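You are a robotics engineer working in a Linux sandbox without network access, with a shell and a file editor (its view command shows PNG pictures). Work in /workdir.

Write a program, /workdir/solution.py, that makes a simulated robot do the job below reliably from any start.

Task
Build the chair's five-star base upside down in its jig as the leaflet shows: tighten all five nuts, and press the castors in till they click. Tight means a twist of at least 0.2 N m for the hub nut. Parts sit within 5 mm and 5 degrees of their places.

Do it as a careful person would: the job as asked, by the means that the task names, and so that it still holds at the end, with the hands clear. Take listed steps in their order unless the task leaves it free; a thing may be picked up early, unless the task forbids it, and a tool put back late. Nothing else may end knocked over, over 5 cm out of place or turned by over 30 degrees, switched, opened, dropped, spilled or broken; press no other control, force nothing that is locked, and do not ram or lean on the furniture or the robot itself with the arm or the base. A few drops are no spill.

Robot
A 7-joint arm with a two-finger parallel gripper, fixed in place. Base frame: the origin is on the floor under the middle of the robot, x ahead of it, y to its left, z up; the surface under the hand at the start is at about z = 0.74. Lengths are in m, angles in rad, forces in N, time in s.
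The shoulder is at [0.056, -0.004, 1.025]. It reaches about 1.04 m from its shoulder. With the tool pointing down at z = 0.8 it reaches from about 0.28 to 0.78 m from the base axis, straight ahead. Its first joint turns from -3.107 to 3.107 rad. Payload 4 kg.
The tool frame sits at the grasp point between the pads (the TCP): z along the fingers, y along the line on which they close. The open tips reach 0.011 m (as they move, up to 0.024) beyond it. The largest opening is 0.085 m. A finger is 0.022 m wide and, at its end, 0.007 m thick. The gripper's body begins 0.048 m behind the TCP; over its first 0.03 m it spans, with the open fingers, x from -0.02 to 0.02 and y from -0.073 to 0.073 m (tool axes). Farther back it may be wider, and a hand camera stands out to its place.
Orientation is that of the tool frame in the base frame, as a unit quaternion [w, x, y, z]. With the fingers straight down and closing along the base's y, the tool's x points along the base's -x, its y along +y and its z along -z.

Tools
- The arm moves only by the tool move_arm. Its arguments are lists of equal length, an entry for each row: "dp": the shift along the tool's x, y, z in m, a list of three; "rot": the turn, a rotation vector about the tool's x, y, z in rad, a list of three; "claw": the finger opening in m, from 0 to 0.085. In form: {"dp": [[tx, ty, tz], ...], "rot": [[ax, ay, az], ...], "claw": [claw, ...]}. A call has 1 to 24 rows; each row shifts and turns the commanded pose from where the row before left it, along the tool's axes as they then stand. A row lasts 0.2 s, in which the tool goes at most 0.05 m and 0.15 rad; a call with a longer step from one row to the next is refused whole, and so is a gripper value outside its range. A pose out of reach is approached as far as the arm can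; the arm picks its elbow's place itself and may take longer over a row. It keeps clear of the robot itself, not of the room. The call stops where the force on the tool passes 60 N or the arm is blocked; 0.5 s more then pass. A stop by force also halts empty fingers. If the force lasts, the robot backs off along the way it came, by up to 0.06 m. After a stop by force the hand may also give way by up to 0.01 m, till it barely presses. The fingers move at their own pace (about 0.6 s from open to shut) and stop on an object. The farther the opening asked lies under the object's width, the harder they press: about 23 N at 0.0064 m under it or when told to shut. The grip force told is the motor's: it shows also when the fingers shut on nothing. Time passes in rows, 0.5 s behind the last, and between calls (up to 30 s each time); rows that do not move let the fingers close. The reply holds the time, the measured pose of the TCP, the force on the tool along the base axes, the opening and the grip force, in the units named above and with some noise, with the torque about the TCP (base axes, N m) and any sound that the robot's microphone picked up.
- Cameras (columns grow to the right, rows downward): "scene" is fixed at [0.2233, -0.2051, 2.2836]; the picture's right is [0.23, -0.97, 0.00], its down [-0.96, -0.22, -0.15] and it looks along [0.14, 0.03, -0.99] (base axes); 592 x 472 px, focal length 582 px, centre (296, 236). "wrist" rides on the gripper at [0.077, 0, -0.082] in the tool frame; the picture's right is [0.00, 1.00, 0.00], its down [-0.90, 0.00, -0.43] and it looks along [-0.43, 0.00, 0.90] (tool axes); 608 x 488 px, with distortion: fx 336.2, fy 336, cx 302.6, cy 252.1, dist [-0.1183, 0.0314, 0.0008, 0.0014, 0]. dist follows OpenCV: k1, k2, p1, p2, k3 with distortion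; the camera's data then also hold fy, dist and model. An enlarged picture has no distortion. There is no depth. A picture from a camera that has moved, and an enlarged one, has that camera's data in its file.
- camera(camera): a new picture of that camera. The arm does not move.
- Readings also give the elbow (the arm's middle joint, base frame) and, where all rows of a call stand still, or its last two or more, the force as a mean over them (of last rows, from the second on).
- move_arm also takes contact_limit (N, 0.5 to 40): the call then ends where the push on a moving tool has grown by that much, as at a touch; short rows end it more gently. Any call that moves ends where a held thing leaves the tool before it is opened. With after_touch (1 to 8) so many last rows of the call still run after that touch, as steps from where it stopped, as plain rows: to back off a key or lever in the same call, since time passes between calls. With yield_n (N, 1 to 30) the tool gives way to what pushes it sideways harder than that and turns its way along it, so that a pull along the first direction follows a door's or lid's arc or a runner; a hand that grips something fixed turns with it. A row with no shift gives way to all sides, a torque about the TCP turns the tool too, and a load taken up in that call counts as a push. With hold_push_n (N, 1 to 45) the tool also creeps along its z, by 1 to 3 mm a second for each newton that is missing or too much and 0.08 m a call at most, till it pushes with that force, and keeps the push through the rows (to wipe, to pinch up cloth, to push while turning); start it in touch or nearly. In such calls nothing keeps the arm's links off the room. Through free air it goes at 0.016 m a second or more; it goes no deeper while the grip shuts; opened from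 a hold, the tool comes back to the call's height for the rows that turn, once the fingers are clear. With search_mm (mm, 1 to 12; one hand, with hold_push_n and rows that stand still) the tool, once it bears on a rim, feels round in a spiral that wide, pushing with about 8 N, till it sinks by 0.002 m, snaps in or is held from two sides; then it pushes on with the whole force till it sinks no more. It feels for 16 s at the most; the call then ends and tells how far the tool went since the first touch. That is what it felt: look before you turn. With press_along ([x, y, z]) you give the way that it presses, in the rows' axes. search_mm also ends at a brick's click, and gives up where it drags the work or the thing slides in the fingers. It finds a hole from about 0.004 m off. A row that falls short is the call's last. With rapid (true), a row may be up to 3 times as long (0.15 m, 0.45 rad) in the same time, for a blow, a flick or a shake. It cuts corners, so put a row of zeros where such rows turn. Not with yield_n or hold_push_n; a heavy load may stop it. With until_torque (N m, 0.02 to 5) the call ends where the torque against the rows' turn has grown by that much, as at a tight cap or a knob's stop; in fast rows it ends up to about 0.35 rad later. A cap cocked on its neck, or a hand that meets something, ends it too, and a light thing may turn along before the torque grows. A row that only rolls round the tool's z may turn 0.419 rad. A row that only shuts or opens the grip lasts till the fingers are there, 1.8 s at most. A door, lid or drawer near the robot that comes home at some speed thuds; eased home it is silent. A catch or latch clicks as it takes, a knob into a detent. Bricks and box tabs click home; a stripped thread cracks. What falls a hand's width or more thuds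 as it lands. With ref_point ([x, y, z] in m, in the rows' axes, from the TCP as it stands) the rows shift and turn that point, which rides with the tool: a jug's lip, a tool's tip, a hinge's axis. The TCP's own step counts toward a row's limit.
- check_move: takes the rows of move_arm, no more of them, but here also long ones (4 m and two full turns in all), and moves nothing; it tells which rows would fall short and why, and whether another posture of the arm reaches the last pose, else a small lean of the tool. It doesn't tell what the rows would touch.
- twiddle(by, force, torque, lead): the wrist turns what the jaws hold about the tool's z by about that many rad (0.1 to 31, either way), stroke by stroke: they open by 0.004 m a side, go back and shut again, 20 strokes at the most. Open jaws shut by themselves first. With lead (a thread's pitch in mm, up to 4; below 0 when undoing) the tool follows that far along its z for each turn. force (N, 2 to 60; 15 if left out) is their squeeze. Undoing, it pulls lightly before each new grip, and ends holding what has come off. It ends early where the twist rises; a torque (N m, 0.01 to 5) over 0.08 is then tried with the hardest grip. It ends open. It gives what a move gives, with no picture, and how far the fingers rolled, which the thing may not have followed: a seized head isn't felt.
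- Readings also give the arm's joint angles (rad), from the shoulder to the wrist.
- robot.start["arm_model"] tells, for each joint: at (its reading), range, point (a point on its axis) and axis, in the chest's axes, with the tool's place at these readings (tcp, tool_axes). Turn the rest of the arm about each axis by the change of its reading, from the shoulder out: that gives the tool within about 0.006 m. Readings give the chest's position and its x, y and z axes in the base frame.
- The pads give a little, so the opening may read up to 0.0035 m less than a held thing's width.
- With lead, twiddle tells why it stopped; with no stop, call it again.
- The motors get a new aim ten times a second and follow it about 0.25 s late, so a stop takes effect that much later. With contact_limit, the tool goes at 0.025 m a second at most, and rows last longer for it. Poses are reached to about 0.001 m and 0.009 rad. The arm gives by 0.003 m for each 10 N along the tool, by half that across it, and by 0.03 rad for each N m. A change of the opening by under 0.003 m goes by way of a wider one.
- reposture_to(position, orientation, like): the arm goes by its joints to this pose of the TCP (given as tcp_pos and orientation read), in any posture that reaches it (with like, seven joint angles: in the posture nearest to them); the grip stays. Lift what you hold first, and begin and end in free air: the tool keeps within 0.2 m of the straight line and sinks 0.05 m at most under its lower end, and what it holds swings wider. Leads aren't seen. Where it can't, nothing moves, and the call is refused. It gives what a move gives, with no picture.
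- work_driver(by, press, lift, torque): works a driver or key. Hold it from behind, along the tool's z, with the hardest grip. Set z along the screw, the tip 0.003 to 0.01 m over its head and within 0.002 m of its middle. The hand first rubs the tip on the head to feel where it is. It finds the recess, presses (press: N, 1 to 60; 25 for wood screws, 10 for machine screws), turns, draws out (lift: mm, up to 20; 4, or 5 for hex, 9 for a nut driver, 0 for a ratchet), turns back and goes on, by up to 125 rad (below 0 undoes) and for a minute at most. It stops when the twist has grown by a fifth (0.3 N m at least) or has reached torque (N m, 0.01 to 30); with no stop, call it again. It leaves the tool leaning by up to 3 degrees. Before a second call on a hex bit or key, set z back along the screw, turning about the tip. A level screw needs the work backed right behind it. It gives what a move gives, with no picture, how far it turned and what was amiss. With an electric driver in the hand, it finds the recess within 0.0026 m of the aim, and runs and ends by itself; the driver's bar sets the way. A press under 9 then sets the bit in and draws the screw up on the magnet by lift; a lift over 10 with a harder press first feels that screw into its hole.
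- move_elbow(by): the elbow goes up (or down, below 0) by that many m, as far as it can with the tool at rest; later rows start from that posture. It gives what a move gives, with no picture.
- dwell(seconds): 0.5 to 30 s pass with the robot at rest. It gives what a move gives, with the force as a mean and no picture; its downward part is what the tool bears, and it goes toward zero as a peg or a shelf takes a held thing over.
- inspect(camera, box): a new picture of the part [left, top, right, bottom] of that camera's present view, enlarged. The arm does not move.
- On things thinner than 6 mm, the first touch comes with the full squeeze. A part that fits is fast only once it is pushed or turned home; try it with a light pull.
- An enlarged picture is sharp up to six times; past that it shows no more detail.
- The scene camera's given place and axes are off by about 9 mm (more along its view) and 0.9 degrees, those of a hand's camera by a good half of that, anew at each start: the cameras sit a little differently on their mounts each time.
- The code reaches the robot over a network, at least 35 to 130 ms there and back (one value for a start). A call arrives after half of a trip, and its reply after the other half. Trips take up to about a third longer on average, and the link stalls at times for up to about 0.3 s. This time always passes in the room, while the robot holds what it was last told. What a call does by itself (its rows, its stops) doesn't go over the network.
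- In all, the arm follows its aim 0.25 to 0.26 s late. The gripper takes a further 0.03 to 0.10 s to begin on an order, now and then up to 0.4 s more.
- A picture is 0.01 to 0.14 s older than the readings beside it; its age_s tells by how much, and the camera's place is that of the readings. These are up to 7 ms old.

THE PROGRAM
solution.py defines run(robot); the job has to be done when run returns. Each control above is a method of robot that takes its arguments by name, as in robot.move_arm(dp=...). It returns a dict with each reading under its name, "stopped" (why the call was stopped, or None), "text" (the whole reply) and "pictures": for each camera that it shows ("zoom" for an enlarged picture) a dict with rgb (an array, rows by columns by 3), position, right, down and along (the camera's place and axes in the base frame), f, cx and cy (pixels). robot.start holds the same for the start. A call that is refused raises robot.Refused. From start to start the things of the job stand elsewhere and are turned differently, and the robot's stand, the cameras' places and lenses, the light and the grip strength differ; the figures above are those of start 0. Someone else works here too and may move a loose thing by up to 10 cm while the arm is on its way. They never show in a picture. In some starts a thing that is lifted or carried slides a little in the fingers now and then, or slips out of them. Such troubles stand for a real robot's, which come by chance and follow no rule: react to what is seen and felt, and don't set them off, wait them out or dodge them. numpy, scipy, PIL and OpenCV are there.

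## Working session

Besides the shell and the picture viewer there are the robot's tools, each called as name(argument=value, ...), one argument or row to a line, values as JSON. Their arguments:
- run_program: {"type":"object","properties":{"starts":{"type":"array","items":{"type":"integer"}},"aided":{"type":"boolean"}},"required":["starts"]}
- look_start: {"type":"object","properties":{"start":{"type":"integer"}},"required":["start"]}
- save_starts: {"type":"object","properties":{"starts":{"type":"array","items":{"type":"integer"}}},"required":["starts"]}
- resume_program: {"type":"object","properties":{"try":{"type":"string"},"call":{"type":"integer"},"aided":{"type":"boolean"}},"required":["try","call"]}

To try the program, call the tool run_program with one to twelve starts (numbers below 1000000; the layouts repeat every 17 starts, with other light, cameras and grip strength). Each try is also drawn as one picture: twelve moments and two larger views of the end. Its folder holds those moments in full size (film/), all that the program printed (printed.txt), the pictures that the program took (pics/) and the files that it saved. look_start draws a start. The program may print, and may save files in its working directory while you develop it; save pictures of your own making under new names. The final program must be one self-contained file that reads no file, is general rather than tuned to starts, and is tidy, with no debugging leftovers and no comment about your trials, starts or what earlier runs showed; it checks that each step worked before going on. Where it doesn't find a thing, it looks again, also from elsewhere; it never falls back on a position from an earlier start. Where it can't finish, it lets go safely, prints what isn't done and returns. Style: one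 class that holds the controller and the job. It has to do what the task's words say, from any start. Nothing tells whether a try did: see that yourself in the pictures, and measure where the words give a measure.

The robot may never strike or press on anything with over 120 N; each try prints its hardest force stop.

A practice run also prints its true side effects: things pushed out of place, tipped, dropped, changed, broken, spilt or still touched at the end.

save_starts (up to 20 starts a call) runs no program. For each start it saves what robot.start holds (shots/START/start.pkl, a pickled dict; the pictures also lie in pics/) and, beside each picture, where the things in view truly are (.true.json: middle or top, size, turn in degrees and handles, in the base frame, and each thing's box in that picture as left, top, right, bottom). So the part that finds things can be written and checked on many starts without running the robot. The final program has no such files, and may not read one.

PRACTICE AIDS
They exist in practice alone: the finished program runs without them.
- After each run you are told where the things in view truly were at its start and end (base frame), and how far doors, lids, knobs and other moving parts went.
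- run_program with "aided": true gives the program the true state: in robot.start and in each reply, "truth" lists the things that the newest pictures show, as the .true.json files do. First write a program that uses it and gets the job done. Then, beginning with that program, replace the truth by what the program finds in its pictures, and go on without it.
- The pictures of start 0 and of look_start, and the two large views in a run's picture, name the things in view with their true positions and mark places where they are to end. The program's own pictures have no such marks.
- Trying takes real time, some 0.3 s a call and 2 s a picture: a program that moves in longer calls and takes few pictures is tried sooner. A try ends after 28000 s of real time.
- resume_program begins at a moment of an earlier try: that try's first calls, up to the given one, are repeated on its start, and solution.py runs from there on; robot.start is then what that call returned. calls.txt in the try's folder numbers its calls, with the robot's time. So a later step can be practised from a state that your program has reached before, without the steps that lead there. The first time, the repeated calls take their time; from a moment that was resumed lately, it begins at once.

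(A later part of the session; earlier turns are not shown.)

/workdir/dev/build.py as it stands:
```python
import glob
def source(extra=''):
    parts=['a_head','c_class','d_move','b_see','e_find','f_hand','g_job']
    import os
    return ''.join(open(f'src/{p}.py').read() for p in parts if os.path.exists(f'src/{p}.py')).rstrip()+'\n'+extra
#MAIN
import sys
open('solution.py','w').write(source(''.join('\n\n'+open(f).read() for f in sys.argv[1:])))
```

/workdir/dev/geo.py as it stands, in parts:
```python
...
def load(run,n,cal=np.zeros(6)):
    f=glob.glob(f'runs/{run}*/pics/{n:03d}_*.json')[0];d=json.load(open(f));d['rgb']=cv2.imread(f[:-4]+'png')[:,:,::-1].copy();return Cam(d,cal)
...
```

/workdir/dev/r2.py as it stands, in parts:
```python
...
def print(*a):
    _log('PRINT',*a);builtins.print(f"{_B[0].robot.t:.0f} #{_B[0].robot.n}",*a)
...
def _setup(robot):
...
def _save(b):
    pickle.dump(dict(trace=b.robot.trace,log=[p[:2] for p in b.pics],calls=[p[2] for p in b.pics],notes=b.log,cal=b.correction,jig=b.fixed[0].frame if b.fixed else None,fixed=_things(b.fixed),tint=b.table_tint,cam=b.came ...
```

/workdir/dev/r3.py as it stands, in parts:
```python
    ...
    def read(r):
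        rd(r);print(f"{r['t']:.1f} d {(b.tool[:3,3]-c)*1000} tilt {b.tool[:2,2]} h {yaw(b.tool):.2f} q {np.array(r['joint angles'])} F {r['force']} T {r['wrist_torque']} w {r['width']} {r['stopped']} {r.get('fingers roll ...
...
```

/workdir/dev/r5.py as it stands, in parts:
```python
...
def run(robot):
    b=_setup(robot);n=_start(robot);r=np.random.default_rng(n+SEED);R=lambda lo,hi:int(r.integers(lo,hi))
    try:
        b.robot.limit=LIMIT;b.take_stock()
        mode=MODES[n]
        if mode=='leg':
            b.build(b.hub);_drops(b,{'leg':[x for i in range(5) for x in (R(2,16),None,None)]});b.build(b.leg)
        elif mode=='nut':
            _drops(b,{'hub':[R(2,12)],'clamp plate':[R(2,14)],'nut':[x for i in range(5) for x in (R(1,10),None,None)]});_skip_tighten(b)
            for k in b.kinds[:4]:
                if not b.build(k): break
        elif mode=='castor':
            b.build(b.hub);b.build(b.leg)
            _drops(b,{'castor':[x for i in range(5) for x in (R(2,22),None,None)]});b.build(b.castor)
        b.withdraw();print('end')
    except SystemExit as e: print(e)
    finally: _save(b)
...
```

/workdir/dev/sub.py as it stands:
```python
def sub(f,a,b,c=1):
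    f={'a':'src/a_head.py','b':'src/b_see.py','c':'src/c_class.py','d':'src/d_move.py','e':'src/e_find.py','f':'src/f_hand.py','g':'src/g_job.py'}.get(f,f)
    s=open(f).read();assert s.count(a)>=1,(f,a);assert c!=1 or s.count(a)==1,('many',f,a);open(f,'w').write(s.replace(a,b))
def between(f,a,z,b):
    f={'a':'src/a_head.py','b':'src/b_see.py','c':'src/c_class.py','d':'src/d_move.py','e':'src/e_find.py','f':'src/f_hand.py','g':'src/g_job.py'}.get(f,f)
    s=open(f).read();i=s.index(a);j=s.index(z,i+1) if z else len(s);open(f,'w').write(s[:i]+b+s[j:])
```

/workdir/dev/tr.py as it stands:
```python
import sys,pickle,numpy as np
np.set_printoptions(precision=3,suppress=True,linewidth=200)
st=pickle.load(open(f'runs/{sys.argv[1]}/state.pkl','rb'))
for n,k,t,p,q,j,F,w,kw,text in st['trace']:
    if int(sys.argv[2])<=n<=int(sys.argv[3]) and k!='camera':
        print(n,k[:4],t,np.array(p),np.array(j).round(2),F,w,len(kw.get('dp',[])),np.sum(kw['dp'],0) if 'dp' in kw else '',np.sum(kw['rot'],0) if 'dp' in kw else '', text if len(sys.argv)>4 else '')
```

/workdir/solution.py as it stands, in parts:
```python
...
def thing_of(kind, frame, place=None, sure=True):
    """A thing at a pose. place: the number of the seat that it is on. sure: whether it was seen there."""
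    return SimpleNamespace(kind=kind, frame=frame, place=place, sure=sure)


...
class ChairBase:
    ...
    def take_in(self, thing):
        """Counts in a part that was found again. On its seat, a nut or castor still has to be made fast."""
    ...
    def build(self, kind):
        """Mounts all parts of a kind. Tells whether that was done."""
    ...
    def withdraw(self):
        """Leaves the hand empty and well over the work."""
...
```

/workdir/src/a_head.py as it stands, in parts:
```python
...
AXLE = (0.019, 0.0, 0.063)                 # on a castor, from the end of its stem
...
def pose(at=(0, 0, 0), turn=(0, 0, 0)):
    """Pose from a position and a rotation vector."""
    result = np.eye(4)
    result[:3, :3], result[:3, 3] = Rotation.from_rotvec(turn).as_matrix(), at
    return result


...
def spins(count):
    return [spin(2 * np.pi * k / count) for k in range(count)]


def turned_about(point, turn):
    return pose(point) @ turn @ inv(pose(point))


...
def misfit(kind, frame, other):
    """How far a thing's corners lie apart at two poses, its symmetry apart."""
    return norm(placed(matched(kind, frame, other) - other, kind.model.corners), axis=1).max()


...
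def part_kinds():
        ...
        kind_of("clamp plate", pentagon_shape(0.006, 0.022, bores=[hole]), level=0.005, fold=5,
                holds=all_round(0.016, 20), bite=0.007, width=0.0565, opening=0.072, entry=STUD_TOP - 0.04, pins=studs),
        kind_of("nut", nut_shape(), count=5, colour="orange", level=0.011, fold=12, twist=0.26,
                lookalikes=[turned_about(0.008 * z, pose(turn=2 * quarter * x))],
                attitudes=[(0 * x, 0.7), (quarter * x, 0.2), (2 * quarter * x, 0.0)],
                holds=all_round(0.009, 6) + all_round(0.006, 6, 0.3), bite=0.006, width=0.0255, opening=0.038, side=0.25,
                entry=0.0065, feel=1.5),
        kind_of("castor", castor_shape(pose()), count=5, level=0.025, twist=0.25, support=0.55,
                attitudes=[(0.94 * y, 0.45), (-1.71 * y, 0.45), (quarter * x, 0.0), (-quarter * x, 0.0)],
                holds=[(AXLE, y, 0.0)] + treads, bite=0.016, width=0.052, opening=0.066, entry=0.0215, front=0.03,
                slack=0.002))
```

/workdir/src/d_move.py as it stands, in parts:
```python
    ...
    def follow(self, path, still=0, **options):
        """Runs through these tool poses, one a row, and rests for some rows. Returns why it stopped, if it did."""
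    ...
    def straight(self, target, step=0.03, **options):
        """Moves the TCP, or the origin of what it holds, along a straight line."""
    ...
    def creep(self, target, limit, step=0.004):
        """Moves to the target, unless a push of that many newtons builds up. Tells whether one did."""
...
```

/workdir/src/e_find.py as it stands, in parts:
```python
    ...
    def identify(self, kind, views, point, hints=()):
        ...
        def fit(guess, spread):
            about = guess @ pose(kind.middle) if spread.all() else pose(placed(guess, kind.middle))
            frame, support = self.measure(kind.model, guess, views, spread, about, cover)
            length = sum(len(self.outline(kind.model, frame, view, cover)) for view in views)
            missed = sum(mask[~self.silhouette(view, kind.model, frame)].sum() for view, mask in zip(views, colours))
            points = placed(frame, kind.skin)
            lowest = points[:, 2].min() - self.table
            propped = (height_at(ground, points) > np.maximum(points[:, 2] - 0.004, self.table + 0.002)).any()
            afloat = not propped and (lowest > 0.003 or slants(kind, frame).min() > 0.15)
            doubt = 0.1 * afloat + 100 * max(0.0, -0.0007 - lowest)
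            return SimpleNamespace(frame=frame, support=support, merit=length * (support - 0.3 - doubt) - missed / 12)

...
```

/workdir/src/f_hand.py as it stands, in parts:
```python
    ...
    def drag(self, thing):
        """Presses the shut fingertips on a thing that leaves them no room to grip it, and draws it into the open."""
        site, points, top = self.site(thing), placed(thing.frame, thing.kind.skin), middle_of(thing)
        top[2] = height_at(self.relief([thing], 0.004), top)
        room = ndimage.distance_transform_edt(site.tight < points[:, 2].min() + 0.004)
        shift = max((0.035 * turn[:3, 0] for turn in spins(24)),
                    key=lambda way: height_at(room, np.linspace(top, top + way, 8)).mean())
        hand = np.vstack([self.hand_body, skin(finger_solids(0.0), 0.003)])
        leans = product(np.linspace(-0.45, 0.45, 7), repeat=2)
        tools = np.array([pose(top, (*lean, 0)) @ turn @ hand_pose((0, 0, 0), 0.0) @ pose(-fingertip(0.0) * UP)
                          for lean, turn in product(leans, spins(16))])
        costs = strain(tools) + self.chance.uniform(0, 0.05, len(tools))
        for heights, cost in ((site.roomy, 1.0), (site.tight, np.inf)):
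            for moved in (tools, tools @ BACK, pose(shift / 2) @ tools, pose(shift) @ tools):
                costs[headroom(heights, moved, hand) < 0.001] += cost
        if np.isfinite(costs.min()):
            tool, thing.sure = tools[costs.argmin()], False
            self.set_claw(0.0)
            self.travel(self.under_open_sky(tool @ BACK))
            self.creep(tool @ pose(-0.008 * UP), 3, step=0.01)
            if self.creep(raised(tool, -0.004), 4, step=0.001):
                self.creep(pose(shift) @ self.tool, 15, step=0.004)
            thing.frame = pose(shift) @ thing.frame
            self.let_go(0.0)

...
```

View /workdir/dev/v.png

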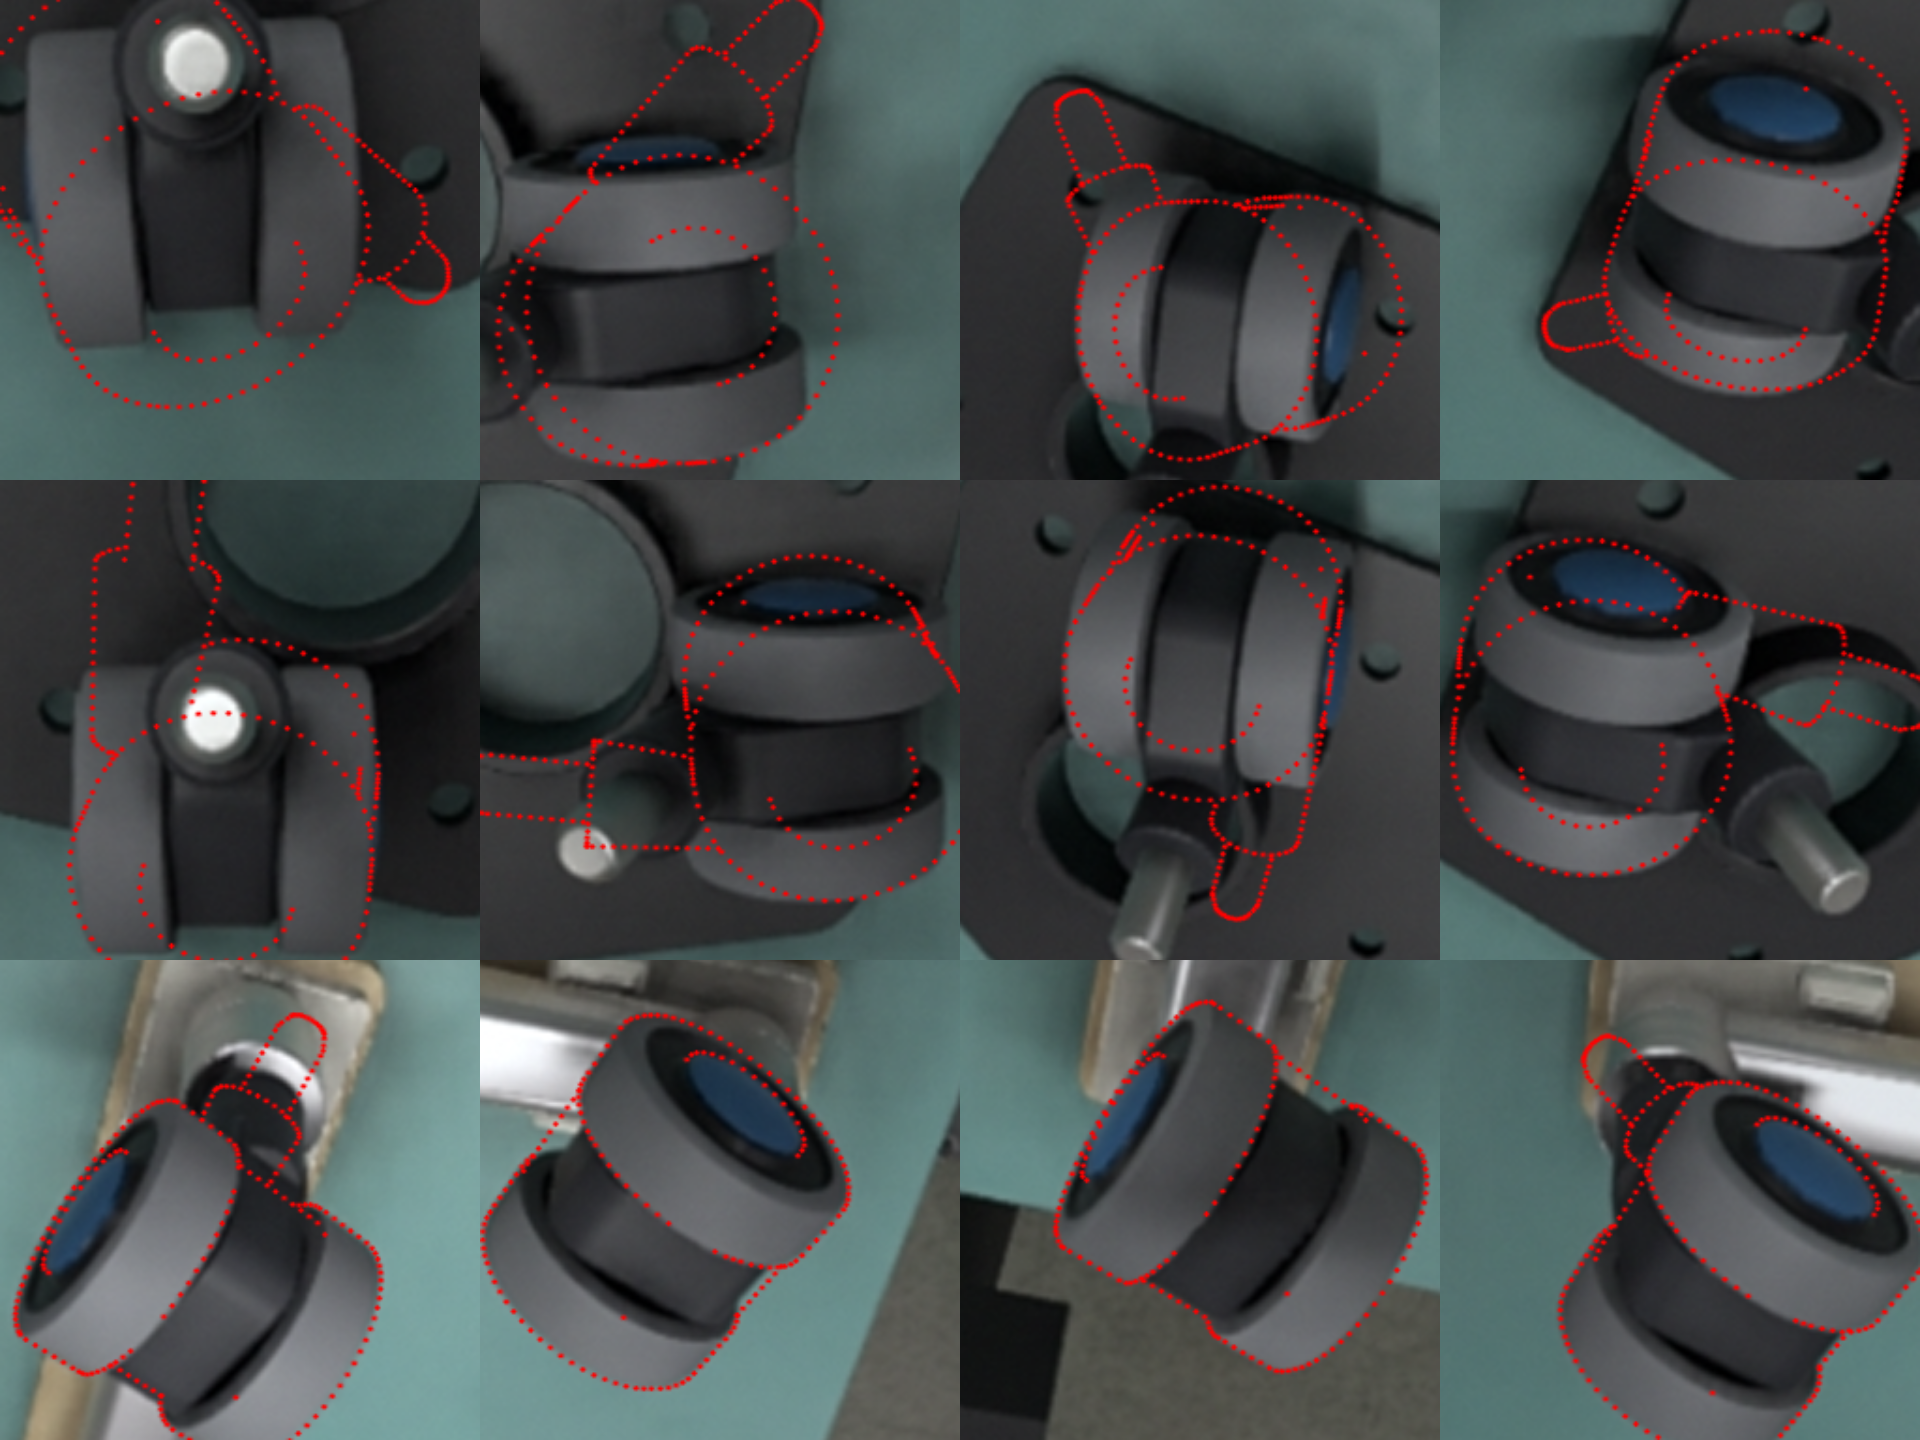

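```bash
cd /workdir && python3 - <<'E'
exec(open('dev/sub.py').read())
sub('a','''                attitudes=[(0.94 * y, 0.45)''','''                lookalikes=[turned_about(AXLE, end @ pose(turn=angle * y))
                            for end, angle in product(spins(2), np.radians(np.arange(0, 360, 30)))],
                attitudes=[(0.94 * y, 0.45)''')
sub('e','''            doubt = 0.1 * afloat + 100 * max(0.0, -0.0007 - lowest)
''','''            expected = any(misfit(kind, frame, hint) < 0.008 for hint in hints)
            doubt = 0.1 * afloat + 100 * max(0.0, -0.0007 - lowest) - 0.05 * expected
''')
E
head -c 1500 dev/r3.py; echo ......; head -c 1500 dev/r4.py; echo .....; sed -n 660,668p runs/024_start7/calls.txt | cut -c1-150
```

```text
def run(robot):
    np.set_printoptions(precision=3,suppress=True,linewidth=200)
    b=ChairBase.__new__(ChairBase);b.robot=robot;b.heard="";b.held=None;b.read(robot.start);b.claw=.038
    rd=b.read;c=b.tool[:3,3].copy()
    def read(r):
        rd(r);print(f"{r['t']:.1f} d {(b.tool[:3,3]-c)*1000} tilt {b.tool[:2,2]} h {yaw(b.tool):.2f} q {np.array(r['joint angles'])} F {r['force']} T {r['wrist_torque']} w {r['width']} {r['stopped']} {r.get('fingers rolled','')} {r.get('strokes','')}");return r
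    b.read=read;read(robot.start)
    print(b.read(robot.twiddle(by=16,lead=1.25,torque=.27))['text'])
    tool=hand_pose(c-[0,0,.0032],polar(c)[0]);b.straight(tool,step=.01);b.settle(tool,[(0,0,0)])
    for k in range(3): b.read(robot.twiddle(by=3,lead=1.25,torque=.27))
......
def _after_slip(b,kind,grip,t0):
    at=placed(b.tool@grip,kind.middle);frame=b.tool@grip;first=len(b.pics)
    print(f"{b.robot.t:.0f} slip {kind.name} {b.robot.t-t0:.1f}s after lift at {at.round(3)}")
    b.picture()
    b.set_claw(OPEN)
    p=np.r_[at[:2],b.table+.02]
    for turn,lean in ((0,.1),(1.6,0),(-1.6,0)):
        b.look_at(p,.3,polar(p)[0]+turn,lean)
    b.events.append(dict(kind=kind.name,frame=frame,pics=(first,len(b.pics)),built=_things(b.built),loose=_things(b.loose)))
def run(robot):
    b=_setup(robot)
    try:
        b.take_stock(b.kinds,b.find_jig())
        jig=b.mounted(b.jig)
        arms=sorted(range(5),key=lambda k:-polar(placed(jig.frame@spin(k*FIFTH),(0.27,0,0)))[1])
        steps=[(b.hub,0),*((b.leg,k) for k in arms),(b.plate,0),*((b.nut,k) for k in (0,2,4,1,3)),*((b.castor,k) for k in arms)]
        last={}
        pick=b.pick
        def pk(plan):
            last['grip']=plan.grip;last['t']=b.robot.t
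            try: pick(plan)
            finally: last['t']=b.robot.t
        b.pick=pk
        for kind,place in steps:
            if kind is b.castor and not b.mounted(b.leg,place): continue
            if kind is b.nut and not b.mounted(b.plate): continue
            for attempt in range(3):
                try:
                    if attempt: b.recover(kind)
                    b.mount(kind,place);break
                except RuntimeError as e:
                    print(f"{b.robot.t:.0f} #{b.robot.n} {kind.name} {place}: {e}");_log(f"{kind.nam.....
660 1274.4 s move_arm
661 1274.5 s camera
662 1278.6 s move_arm
663 1278.7 s camera
664 1282.8 s move_arm
665 1282.9 s camera
666 1287.0 s move_arm
667 1287.0 s camera
668 1319.6 s move_arm
```

```bash
cd /workdir && cat > dev/res.py <<'E'
# res.py RUN EVENT [LIMIT] -> solution.py that goes on from just after that locate event; prints the call to resume at
import sys,pickle,base64,subprocess
st=pickle.load(open(f'runs/{sys.argv[1]}/state.pkl','rb'));e=st['events'][int(sys.argv[2])]
d=dict(cal=st['cal'],tint=st['tint'],fixed=st['fixed'],desk=st['desk'],e=e)
open('dev/r6.py','w').write(f'''
def run(robot):
    import base64
    d=pickle.loads(base64.b64decode({base64.b64encode(pickle.dumps(d))!r}))
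    b=_setup(robot);e=d['e'];K={{k.name:k for k in (b.jig,b.fittings,b.rack,b.leaflet)+b.kinds}};R=lambda l:[thing_of(K[t[0]],*t[1:]) for t in l]
    b.correction,b.table_tint,b.fixed,b.desk=d['cal'],d['tint'],R(d['fixed']),ConvexHull(d['desk']);b.table=b.fixed[0].frame[2,3]
    b.built=R(e['built']);b.loose=[t for t in R(e['loose']) if t.sure];kind=K[e['kind']];b.take_in(thing_of(kind,e['frame']))
    b.robot.limit=robot.start['t']+{sys.argv[3] if len(sys.argv)>3 else 400}
    {sys.argv[4] if len(sys.argv)>4 else 'pass'}
    try: b.build(kind);b.withdraw();print('end')
    except SystemExit as x: print(x)
    finally: _save(b)
''')
subprocess.run('python3 dev/build.py dev/r2.py dev/r6.py',shell=True)
print('resume at',st['calls'][e['pics'][1]-1],e['kind'])
E
python3 - <<'E'
import pickle
st=pickle.load(open('runs/024_start7/state.pkl','rb'))
for i,e in enumerate(st['events']): print(i,e['kind'],e['frame'][:3,3].round(3),st['calls'][e['pics'][1]-1])
st=pickle.load(open('runs/024_start10/state.pkl','rb'))
for i,e in enumerate(st['events']): print(i,e['kind'],e['frame'][:3,3].round(3),st['calls'][e['pics'][1]-1])
E
```

```text
0 hub [ 0.635 -0.251  0.756] 56
1 leg [0.632 0.213 0.74 ] 158
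2 clamp plate [ 0.592 -0.422  0.755] 355
3 nut [ 0.589 -0.028  0.756] 411
4 nut [0.642 0.041 0.753] 443
5 nut [0.642 0.041 0.74 ] 478
6 nut [ 0.519 -0.07   0.752] 604
7 nut [ 0.519 -0.07   0.752] 654
8 nut [ 0.519 -0.07   0.753] 667
9 nut [ 0.519 -0.07   0.752] 680
10 nut [ 0.519 -0.07   0.752] 694
11 nut [ 0.519 -0.07   0.752] 707
0 castor [ 0.569 -0.641  0.751] 285
1 castor [ 0.371 -0.324  0.756] 412
2 castor [ 0.45  -0.281  0.757] 450
3 castor [ 0.409 -0.315  0.756] 485
4 castor [ 0.401 -0.329  0.756] 520
```

```bash
cd /workdir && python3 dev/res.py 024_start7 6 420
```

```text
resume at 604 nut
```

resume_program(
  try="024_start7",
  call=604,
  aided=true,
)

```text
start 7: the program ran to its end; ended at 1541 s after 106 calls; force stops 0; side effects: none; picture: runs/025_start7/film.png
truly, at the start (base frame, m): base hub middle [0.705, -0.451, 0.769], turned -87.0 degrees; clamp plate middle [0.499, -0.644, 0.751], turned -92.0 degrees; chair leg middle [0.393, 0.304, 0.759], turned 86.0 degrees; chair leg middle [0.459, 0.306, 0.759], turned 96.0 degrees; chair leg middle [0.535, 0.326, 0.759], turned 99.0 degrees; chair leg middle [0.626, 0.316, 0.759], turned 86.0 degrees; chair leg middle [0.695, 0.317, 0.759], turned 91.0 degrees; hub nut middle [0.379, 0.083, 0.747], turned -114.0 degrees; twin castor middle [0.33, -0.367, 0.791], turned -5.0 degrees; hub nut middle [0.422, -0.077, 0.747], turned -68.0 degrees; twin castor middle [0.33, -0.445, 0.791], turned 0.0 degrees; hub nut middle [0.382, -0.026, 0.747], turned -59.0 degrees; twin castor middle [0.33, -0.523, 0.791], turned 5.0 degrees; hub nut middle [0.399, 0.033, 0.747], turned -71.0 degrees; twin castor middle [0.33, -0.607, 0.791], turned -5.0 degrees; hub nut middle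 [0.314, 0.183, 0.747], turned -126.0 degrees
truly, at the end (base frame, m): base hub middle [0.568, -0.15, 0.782], turned -90.0 degrees; clamp plate middle [0.574, -0.156, 0.803], turned -18.0 degrees; chair leg middle [0.408, -0.15, 0.779], turned -180.0 degrees; chair leg middle [0.523, 0.011, 0.779], turned 108.0 degrees; chair leg middle [0.524, -0.308, 0.779], turned -108.0 degrees; chair leg middle [0.711, -0.051, 0.779], turned 36.0 degrees; chair leg middle [0.711, -0.248, 0.779], turned -36.0 degrees; hub nut middle [0.629, -0.188, 0.812], turned -142.0 degrees; twin castor middle [0.33, -0.367, 0.791], turned -5.0 degrees; hub nut middle [0.629, -0.111, 0.812], turned 141.0 degrees; twin castor middle [0.33, -0.445, 0.791], turned 0.0 degrees; hub nut middle [0.52, -0.072, 0.759], turned -53.0 degrees; twin castor middle [0.33, -0.523, 0.791], turned 5.0 degrees; hub nut middle [0.51, -0.15, 0.812], turned -105.0 degrees; twin castor middle [0.33, -0.607, 0.791], turned -5.0 degrees; hub nut middle [0.555, -0.087, 0.805], turned 169.0 degrees
1405 #67 nut: no nut lay where the hand could take it
1478 #88 nut: no nut lay where the hand could take it
1541 #107 sim time limit
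```

```bash
cd /workdir && cut -c1-230 runs/025_start7/log.txt; python3 dev/tr.py 025_start7 55 70
```

```text
 1130.7 #4 pick    nut    d [ 0.3 -0.2 -0. ] r [0.    0.    0.147] 0.8 w 0.0383 
 1130.7 #4 PLAN nut at [0.314 0.184 0.747] att 0 cost 0.00 place 1 pinch [0.    0.    0.009] lean 0.06 -> att 0 at [ 0.555 -0.086  0.812] lean 0.06
 1145.0 #15 grip    nut    d [-1.1 -0.8  0.1] r [ 0.001  0.012 -0.012] 0.79 w 0.0250 
 1145.0 #15 base    hub    d [0.2 0.1 0. ] r [ 0.     0.    -0.002] 0.93 w 0.0250 
 1153.7 #22 lead    nut    d [-0.4 -0.4  7.5] r [-0.    -0.003  0.   ] 0.13 w 0.0250 
 1155.5 #23 lead    nut    d [-0.4 -0.5  5.5] r [-0.    -0.003  0.   ] -0.04 w 0.0250 
 1157.3 #24 lead    nut    d [-0.3  0.1  4.5] r [ 0.003  0.007 -0.   ] -0.14 w 0.0250 
 1159.1 #25 lead    nut    d [0.  0.  3.1] r [-0.005 -0.003  0.   ] 0.53 w 0.0250 
 1160.9 #26 lead    nut    d [-0.3  0.2  2. ] r [ 0.003 -0.     0.   ] -0.14 w 0.0250 
 1163.2 #28 low     nut    d [-0.4  0.1  0.9] r [0.003 0.003 0.   ] 3.45 w 0.0250 
 1234.1 #36 twiddle nut    d [-0.4 -1.2 23.6] r [2.932 1.107 0.016] (16.057, None) w 0.0381 
 1308.0 #40 twiddle nut    d [-0.8 -1.  21.3] r [2.94  1.1   0.015] (31.765, None) w 0.0381 
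 1352.7 #49 twiddle nut    d [-0.6 -1.1 19.8] r [ 1.904  2.486 -0.012] (37.385, 'the twist at the wrist rose to the torque asked for') w 0.0381 
 1364.2 #56 base    hub    d [-0.9 -0.5  0. ] r [ 0.     0.    -0.003] 0.91 w 0.0381 
 1364.2 #56 review  nut    d [-0.5  0.   0.5] r [0.005 0.013 0.247] 0.92 w 0.0381 
 1364.2 #56 DRAG nut [ 0.519 -0.07   0.759]
 1394.8 #60   move_arm: heard None stopped stopped in row 11: the force on the tool changed by as much as was asked; the commanded pose now lies on the row's line, as far along as the tool got F [-0.2, 0.4, 0.7] at [0.5149, -0.069
 1397.3 #62   move_arm: heard None stopped stopped in row 4: the force on the tool changed by as much as was asked; the commanded pose now lies on the row's line, as far along as the tool got F [0.3, -0.2, -0.3] at [0.5146, -0.069
 1399.9 #64   move_arm: heard None stopped stopped in row 4: the force on the tool changed by as much as was asked; the commanded pose now lies on the row's line, as far along as the tool got F [-0.1, 0.5, 1.3] at [0.5145, -0.0691
 1404.8 #67    dragged [ 0.488 -0.053  0.759] [ 0.2 -0.5  0.2]
 1404.8 #67 PRINT nut: no nut lay where the hand could take it
 1435.2 #83 locate  nut    d [-3.5  3.  18.6] r [2.101 1.612 0.163] 0.53 w 0.0851 at [ 0.519 -0.07   0.764] tilt 151 yaw 75 att 2 TRUTH [0.52, -0.072, 0.759] 0 -53.0
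 1435.2 #83 DRAG nut [ 0.519 -0.07   0.764]
 1477.9 #88    dragged [ 0.489 -0.053  0.764] [ 0.2 -0.2 -0.4]
 1477.9 #88 PRINT nut: no nut lay where the hand could take it
 1509.5 #105 locate  nut    d [0.  0.1 1.3] r [ 0.018 -0.003 -1.717] 0.7 w 0.0852 at [ 0.52  -0.071  0.759] tilt 1 yaw -98 att 0 TRUTH [0.52, -0.072, 0.759] 0 -53.0
 1509.5 #105 DRAG nut [ 0.52  -0.071  0.759]
 1541.0 #107 PRINT sim time limit
55 move 1364.2 [ 0.547 -0.119  0.901] [-0.37  0.61 -0.26  1.52  0.23  1.04  1.37] [0.8, 0.7, -0.8] 0.0381 1 [-0.  0.  0.] [-0. -0.  0.] 
57 move 1385.8 [ 0.547 -0.119  0.901] [-0.37  0.61 -0.26  1.52  0.23  1.04  1.37] [0.2, -0.6, 0.2] 0.0 1 [0. 0. 0.] [0. 0. 0.] 
58 move 1390.1 [ 0.509 -0.07   0.831] [-0.11  0.54  0.1   1.95 -0.17  0.52 -0.06] [-0.8, 0.0, 0.0] 0.0 17 [-0.016 -0.049  0.066] [-0.023  0.145  1.73 ] 
59 move 1392.0 [ 0.514 -0.07   0.799] [-0.12  0.61  0.08  1.96 -0.18  0.43 -0.06] [0.1, -0.2, 0.4] 0.0 4 [-0.    -0.     0.032] [-0.005 -0.     0.001] 
60 move 1394.8 [ 0.515 -0.07   0.791] [-0.11  0.63  0.08  1.96 -0.18  0.42 -0.06] [-0.2, 0.4, 0.7] 0.0 13 [-0.     0.001  0.012] [-0.004 -0.    -0.008] 
61 move 1396.0 [ 0.515 -0.07   0.791] [-0.11  0.63  0.08  1.96 -0.18  0.41 -0.06] [0.1, 0.1, 0.0] 0.0 3 [0. 0. 0.] [0. 0. 0.] 
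62 move 1397.3 [ 0.515 -0.07   0.791] [-0.11  0.63  0.08  1.96 -0.18  0.42 -0.06] [0.3, -0.2, -0.3] 0.0 5 [-0.     0.001  0.004] [ 0.003 -0.002  0.001] 
63 move 1398.5 [ 0.515 -0.07   0.791] [-0.11  0.63  0.08  1.96 -0.18  0.42 -0.06] [-0.5, -0.2, 0.6] 0.0 3 [0. 0. 0.] [0. 0. 0.] 
64 move 1399.9 [ 0.514 -0.069  0.791] [-0.11  0.63  0.08  1.96 -0.18  0.42 -0.06] [-0.1, 0.5, 1.3] 0.0 5 [-0.     0.001  0.004] [0.003 0.    0.001] 
65 move 1401.0 [ 0.515 -0.07   0.791] [-0.11  0.63  0.08  1.95 -0.18  0.42 -0.06] [-0.7, 0.0, 0.7] 0.0 3 [0. 0. 0.] [0. 0. 0.] 
66 move 1403.5 [ 0.485 -0.053  0.791] [-0.08  0.59  0.08  2.06 -0.18  0.35 -0.08] [-0.7, 0.1, 0.5] 0.0 9 [-0.034 -0.005 -0.005] [ 0. -0.  0.] 
67 move 1404.8 [ 0.479 -0.053  0.83 ] [-0.06  0.49  0.11  2.05 -0.16  0.46 -0.1 ] [0.2, -0.5, 0.2] 0.0 3 [ 0.   -0.   -0.04] [0. 0. 0.] 
68 move 1405.8 [ 0.479 -0.053  0.83 ] [-0.06  0.49  0.11  2.05 -0.16  0.46 -0.1 ] [-0.1, -0.6, 0.6] 0.012 1 [0. 0. 0.] [0. 0. 0.] 
69 move 1407.0 [ 0.473 -0.052  0.87 ] [-0.04  0.4   0.14  2.03 -0.13  0.58 -0.12] [0.5, 0.1, 1.4] 0.012 3 [ 0.   -0.   -0.04] [0. 0. 0.] 
70 move 1408.2 [ 0.473 -0.052  0.869] [-0.04  0.4   0.14  2.03 -0.13  0.57 -0.12] [-0.1, -0.4, 0.2] 0.0851 1 [0. 0. 0.] [0. 0. 0.] 
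```

```bash
cd /workdir && python3 - <<'E'
exec(open('dev/sub.py').read())
sub('f','''                self.creep(pose(shift) @ self.tool, 15, step=0.004)
''','''                self.follow([], still=6, hold_push_n=6)
                self.straight(pose(shift) @ self.tool, step=0.003, hold_push_n=6)
''')
E
python3 dev/res.py 024_start7 6 330 "b.loose=[t for t in b.loose if t.kind is not b.nut or t is b.loose[0]]"
```

```text
resume at 604 nut
```

resume_program(
  try="024_start7",
  call=604,
  aided=true,
)

```text
start 7: the program ran to its end; ended at 1442 s after 119 calls; force stops 0; side effects: none; picture: runs/026_start7/film.png
truly, at the start (base frame, m): base hub middle [0.705, -0.451, 0.769], turned -87.0 degrees; clamp plate middle [0.499, -0.644, 0.751], turned -92.0 degrees; chair leg middle [0.393, 0.304, 0.759], turned 86.0 degrees; chair leg middle [0.459, 0.306, 0.759], turned 96.0 degrees; chair leg middle [0.535, 0.326, 0.759], turned 99.0 degrees; chair leg middle [0.626, 0.316, 0.759], turned 86.0 degrees; chair leg middle [0.695, 0.317, 0.759], turned 91.0 degrees; hub nut middle [0.379, 0.083, 0.747], turned -114.0 degrees; twin castor middle [0.33, -0.367, 0.791], turned -5.0 degrees; hub nut middle [0.422, -0.077, 0.747], turned -68.0 degrees; twin castor middle [0.33, -0.445, 0.791], turned 0.0 degrees; hub nut middle [0.382, -0.026, 0.747], turned -59.0 degrees; twin castor middle [0.33, -0.523, 0.791], turned 5.0 degrees; hub nut middle [0.399, 0.033, 0.747], turned -71.0 degrees; twin castor middle [0.33, -0.607, 0.791], turned -5.0 degrees; hub nut middle [0.314, 0.183, 0.747], turned -126.0 degrees
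truly, at the end (base frame, m): base hub middle [0.568, -0.15, 0.781], turned -90.0 degrees; clamp plate middle [0.574, -0.156, 0.803], turned -18.0 degrees; chair leg middle [0.408, -0.15, 0.779], turned -180.0 degrees; chair leg middle [0.524, 0.011, 0.779], turned 108.0 degrees; chair leg middle [0.524, -0.309, 0.779], turned -108.0 degrees; chair leg middle [0.711, -0.051, 0.779], turned 36.0 degrees; chair leg middle [0.711, -0.248, 0.779], turned -36.0 degrees; hub nut middle [0.629, -0.188, 0.812], turned -141.0 degrees; twin castor middle [0.33, -0.367, 0.791], turned -5.0 degrees; hub nut middle [0.629, -0.111, 0.812], turned 141.0 degrees; twin castor middle [0.33, -0.445, 0.791], turned 0.0 degrees; hub nut middle [0.555, -0.087, 0.809], turned 105.0 degrees; twin castor middle [0.33, -0.523, 0.791], turned 5.0 degrees; hub nut middle [0.51, -0.15, 0.812], turned -105.0 degrees; twin castor middle [0.33, -0.607, 0.791], turned -5.0 degrees; hub nut middle [0.314, 0.183, 0.747], turned -126.0 degrees
1152 #13 nut: no nut lay where the hand could take it
1216 #36 nut: the fingers met something on their way to the nut
1442 #120 sim time limit
```

```bash
cd /workdir && cut -c1-230 runs/026_start7/log.txt | grep -v " lead "; python3 dev/tr.py 026_start7 8 13;python3 dev/tr.py 026_start7 28 37
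```

```text
    0.0 #0 DRAG nut [ 0.519 -0.07   0.759]
 1139.9 #5   move_arm: heard None stopped stopped in row 12: the force on the tool changed by as much as was asked; the commanded pose now lies on the row's line, as far along as the tool got F [-0.3, -0.8, 0.4] at [0.5142, -0.070
 1142.4 #7   move_arm: heard None stopped stopped in row 4: the force on the tool changed by as much as was asked; the commanded pose now lies on the row's line, as far along as the tool got F [-0.3, -1.2, 0.3] at [0.5142, -0.0705
 1144.8 #9   move_arm: heard None stopped stopped in row 3: the force on the tool changed by as much as was asked; the commanded pose now lies on the row's line, as far along as the tool got F [-0.5, -0.5, 0.8] at [0.5143, -0.0706
 1152.1 #13    dragged [ 0.488 -0.053  0.759] [-0.8 -0.1  0. ]
 1152.1 #13 PRINT nut: no nut lay where the hand could take it
 1181.8 #29 locate  nut    d [ 2.9 -4.7 -3.8] r [-0.305 -0.762 -0.712] 0.79 w 0.0848 at [ 0.504 -0.063  0.752] tilt 46 yaw -43 att 1 TRUTH [0.504, -0.064, 0.751] 45 -66.0
 1210.5 #33 pick    nut    d [-0.3 -0.4 -0. ] r [-0.021  0.    -0.02 ] 0.86 w 0.0386 
 1210.5 #33 PLAN nut at [ 0.504 -0.064  0.752] att 1 cost 0.41 place None pinch [0.    0.    0.009] lean 0.27 -> att 0 at [ 0.418 -0.036  0.751] lean 0.15
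 1214.3 #35   move_arm: heard None stopped stopped in row 2: the force on the tool changed by as much as was asked; the commanded pose now lies on the row's line, as far along as the tool got F [-1.7, -0.2, -0.5] at [0.4963, -0.06
 1215.5 #36 PRINT nut: the fingers met something on their way to the nut
 1246.6 #52 locate  nut    d [ 3.4 -3.7 -5.1] r [ 0.722 -0.893 -2.669] 0.79 w 0.0855 at [ 0.504 -0.063  0.752] tilt 46 yaw -165 att 1 TRUTH [0.504, -0.064, 0.751] 45 -66.0
 1270.5 #55 pick    nut    d [-0.2 -0.5  0. ] r [ 0.005 -0.009 -0.01 ] 0.8 w 0.0385 
 1270.5 #55 PLAN nut at [ 0.504 -0.064  0.752] att 1 cost 0.46 place None pinch [0.    0.    0.009] lean 0.21 -> att 0 at [ 0.418 -0.036  0.751] lean 0.11
 1286.7 #70 grip    nut    d [ 0.2 -0.2  0.1] r [-0.074 -0.007  0.011] 0.77 w 0.0259 
 1324.6 #92 locate  nut    d [ -1.9   1.9 -10.6] r [ 0.009 -0.034 -1.508] 0.74 w 0.0846 at [ 0.431 -0.03   0.747] tilt 2 yaw -86 att 0 TRUTH [0.431, -0.031, 0.747] 0 -12.0
 1347.1 #95 pick    nut    d [ 0.1 -0.1  0. ] r [-0.    -0.    -0.006] 0.73 w 0.0378 
 1347.1 #95 PLAN nut at [ 0.431 -0.03   0.747] att 0 cost 0.01 place 1 pinch [0.    0.    0.009] lean 0.03 -> att 0 at [ 0.555 -0.086  0.812] lean 0.02
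 1358.4 #104 grip    nut    d [-1.  -0.7  0. ] r [-0.019  0.001  0.003] 0.85 w 0.0250 
 1358.4 #104 base    hub    d [0.1 0.  0. ] r [ 0.     0.    -0.005] 0.95 w 0.0250 
 1374.3 #114 low     nut    d [-0.3 -0.1  1.4] r [ 0.002 -0.002  0.004] 1.57 w 0.0250 
 1442.2 #119 twiddle nut    d [-0.4 -1.2 24.2] r [2.931 1.119 0.024] (16.057, None) w 0.0380 
 1442.2 #120 PRINT sim time limit
8 move 1143.6 [ 0.514 -0.07   0.791] [-0.22  0.64 -0.06  1.95  0.02  0.42  0.94] [-0.1, 0.3, -0.1] 0.0 3 [0. 0. 0.] [0. 0. 0.] 
9 move 1144.8 [ 0.514 -0.071  0.791] [-0.22  0.64 -0.06  1.95  0.02  0.42  0.94] [-0.5, -0.5, 0.8] 0.0 5 [0.    0.    0.005] [-0.004  0.001 -0.002] 
10 move 1146.0 [ 0.514 -0.07   0.791] [-0.22  0.64 -0.06  1.95  0.02  0.42  0.94] [-0.6, -0.6, -0.3] 0.0 3 [0. 0. 0.] [0. 0. 0.] 
11 move 1147.8 [ 0.514 -0.071  0.791] [-0.21  0.64 -0.05  1.95  0.02  0.42  0.94] [-1.4, 0.9, 5.9] 0.0 6 [0. 0. 0.] [0. 0. 0.] 
12 move 1150.8 [ 0.486 -0.053  0.776] [-0.17  0.63 -0.04  2.06  0.02  0.3   0.91] [-0.6, -0.4, -0.3] 0.0 12 [-0.009 -0.034 -0.004] [ 0. -0. -0.] 
13 move 1152.1 [ 0.481 -0.053  0.814] [-0.18  0.53 -0.06  2.06  0.02  0.4   0.91] [-0.8, -0.1, 0.0] 0.0 3 [ 0.    0.   -0.04] [-0. -0. -0.] 
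28 move 1181.8 [ 0.503 -0.06   0.886] [-0.32  0.48 -0.49  1.94  0.73  0.76  1.52] [-0.3, 0.7, -0.2] 0.0848 16 [-0.001 -0.003  0.001] [-0.371  0.001 -1.452] 
30 move 1203.0 [ 0.503 -0.06   0.885] [-0.32  0.48 -0.49  1.94  0.73  0.76  1.52] [-0.5, -0.2, 0.8] 0.0386 1 [0. 0. 0.] [0. 0. 0.] 
31 move 1208.7 [ 0.481 -0.078  0.85 ] [-0.37  0.48 -0.08  1.98 -0.25  0.58 -0.1 ] [0.5, 0.5, 0.0] 0.0386 24 [-0.02  -0.005  0.033] [0.204 0.193 2.793] 
32 move 1210.5 [ 0.477 -0.081  0.843] [-0.38  0.51 -0.    1.98 -0.44  0.62 -0.39] [-0.9, 0.3, 1.0] 0.0386 6 [-0.     0.006  0.005] [ 0.049 -0.052  0.526] 
34 move 1211.5 [ 0.483 -0.074  0.82 ] [-0.38  0.56 -0.03  2.   -0.48  0.54 -0.38] [-0.5, -0.2, 1.3] 0.0386 1 [-0.001 -0.003  0.025] [0.01  0.006 0.029] 
35 move 1214.3 [ 0.496 -0.063  0.777] [-0.37  0.67 -0.07  2.   -0.53  0.42 -0.36] [-1.7, -0.2, -0.5] 0.038 2 [ 0.    -0.006  0.049] [-0.002  0.001 -0.002] 
36 move 1215.5 [ 0.496 -0.063  0.777] [-0.37  0.67 -0.07  2.   -0.53  0.43 -0.36] [-2.1, -0.4, -0.9] 0.038 3 [0. 0. 0.] [0. 0. 0.] 
37 move 1216.5 [ 0.496 -0.063  0.776] [-0.35  0.67 -0.05  2.   -0.52  0.43 -0.37] [-3.7, -0.6, -2.0] 0.0501 1 [0. 0. 0.] [0. 0. 0.] 
```

```bash
cd /workdir && python3 - <<'E'
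exec(open('dev/sub.py').read())
sub('dev/r2.py',"b.build(b.hub);b.build(b.leg)\n","b.build(b.hub);b.build(b.leg);b.build(b.plate)\n")
sub('dev/r2.py',"(R(2,22),None,None)","(R(2,26),None,None)")
open('dev/r5.py','w').write("SEED=100;LIMIT=1900\nMODES={2:'leg',6:'leg',4:'nut',7:'nut',9:'castor',10:'castor',3:'castor',5:'castor'}\n")
E
python3 dev/build.py dev/hash.py dev/r2.py dev/r5.py
```

```text
Traceback (most recent call last):
  File "<stdin>", line 2, in <module>
  File "<string>", line 3, in sub
AssertionError: ('dev/r2.py', 'b.build(b.hub);b.build(b.leg)\n')
```

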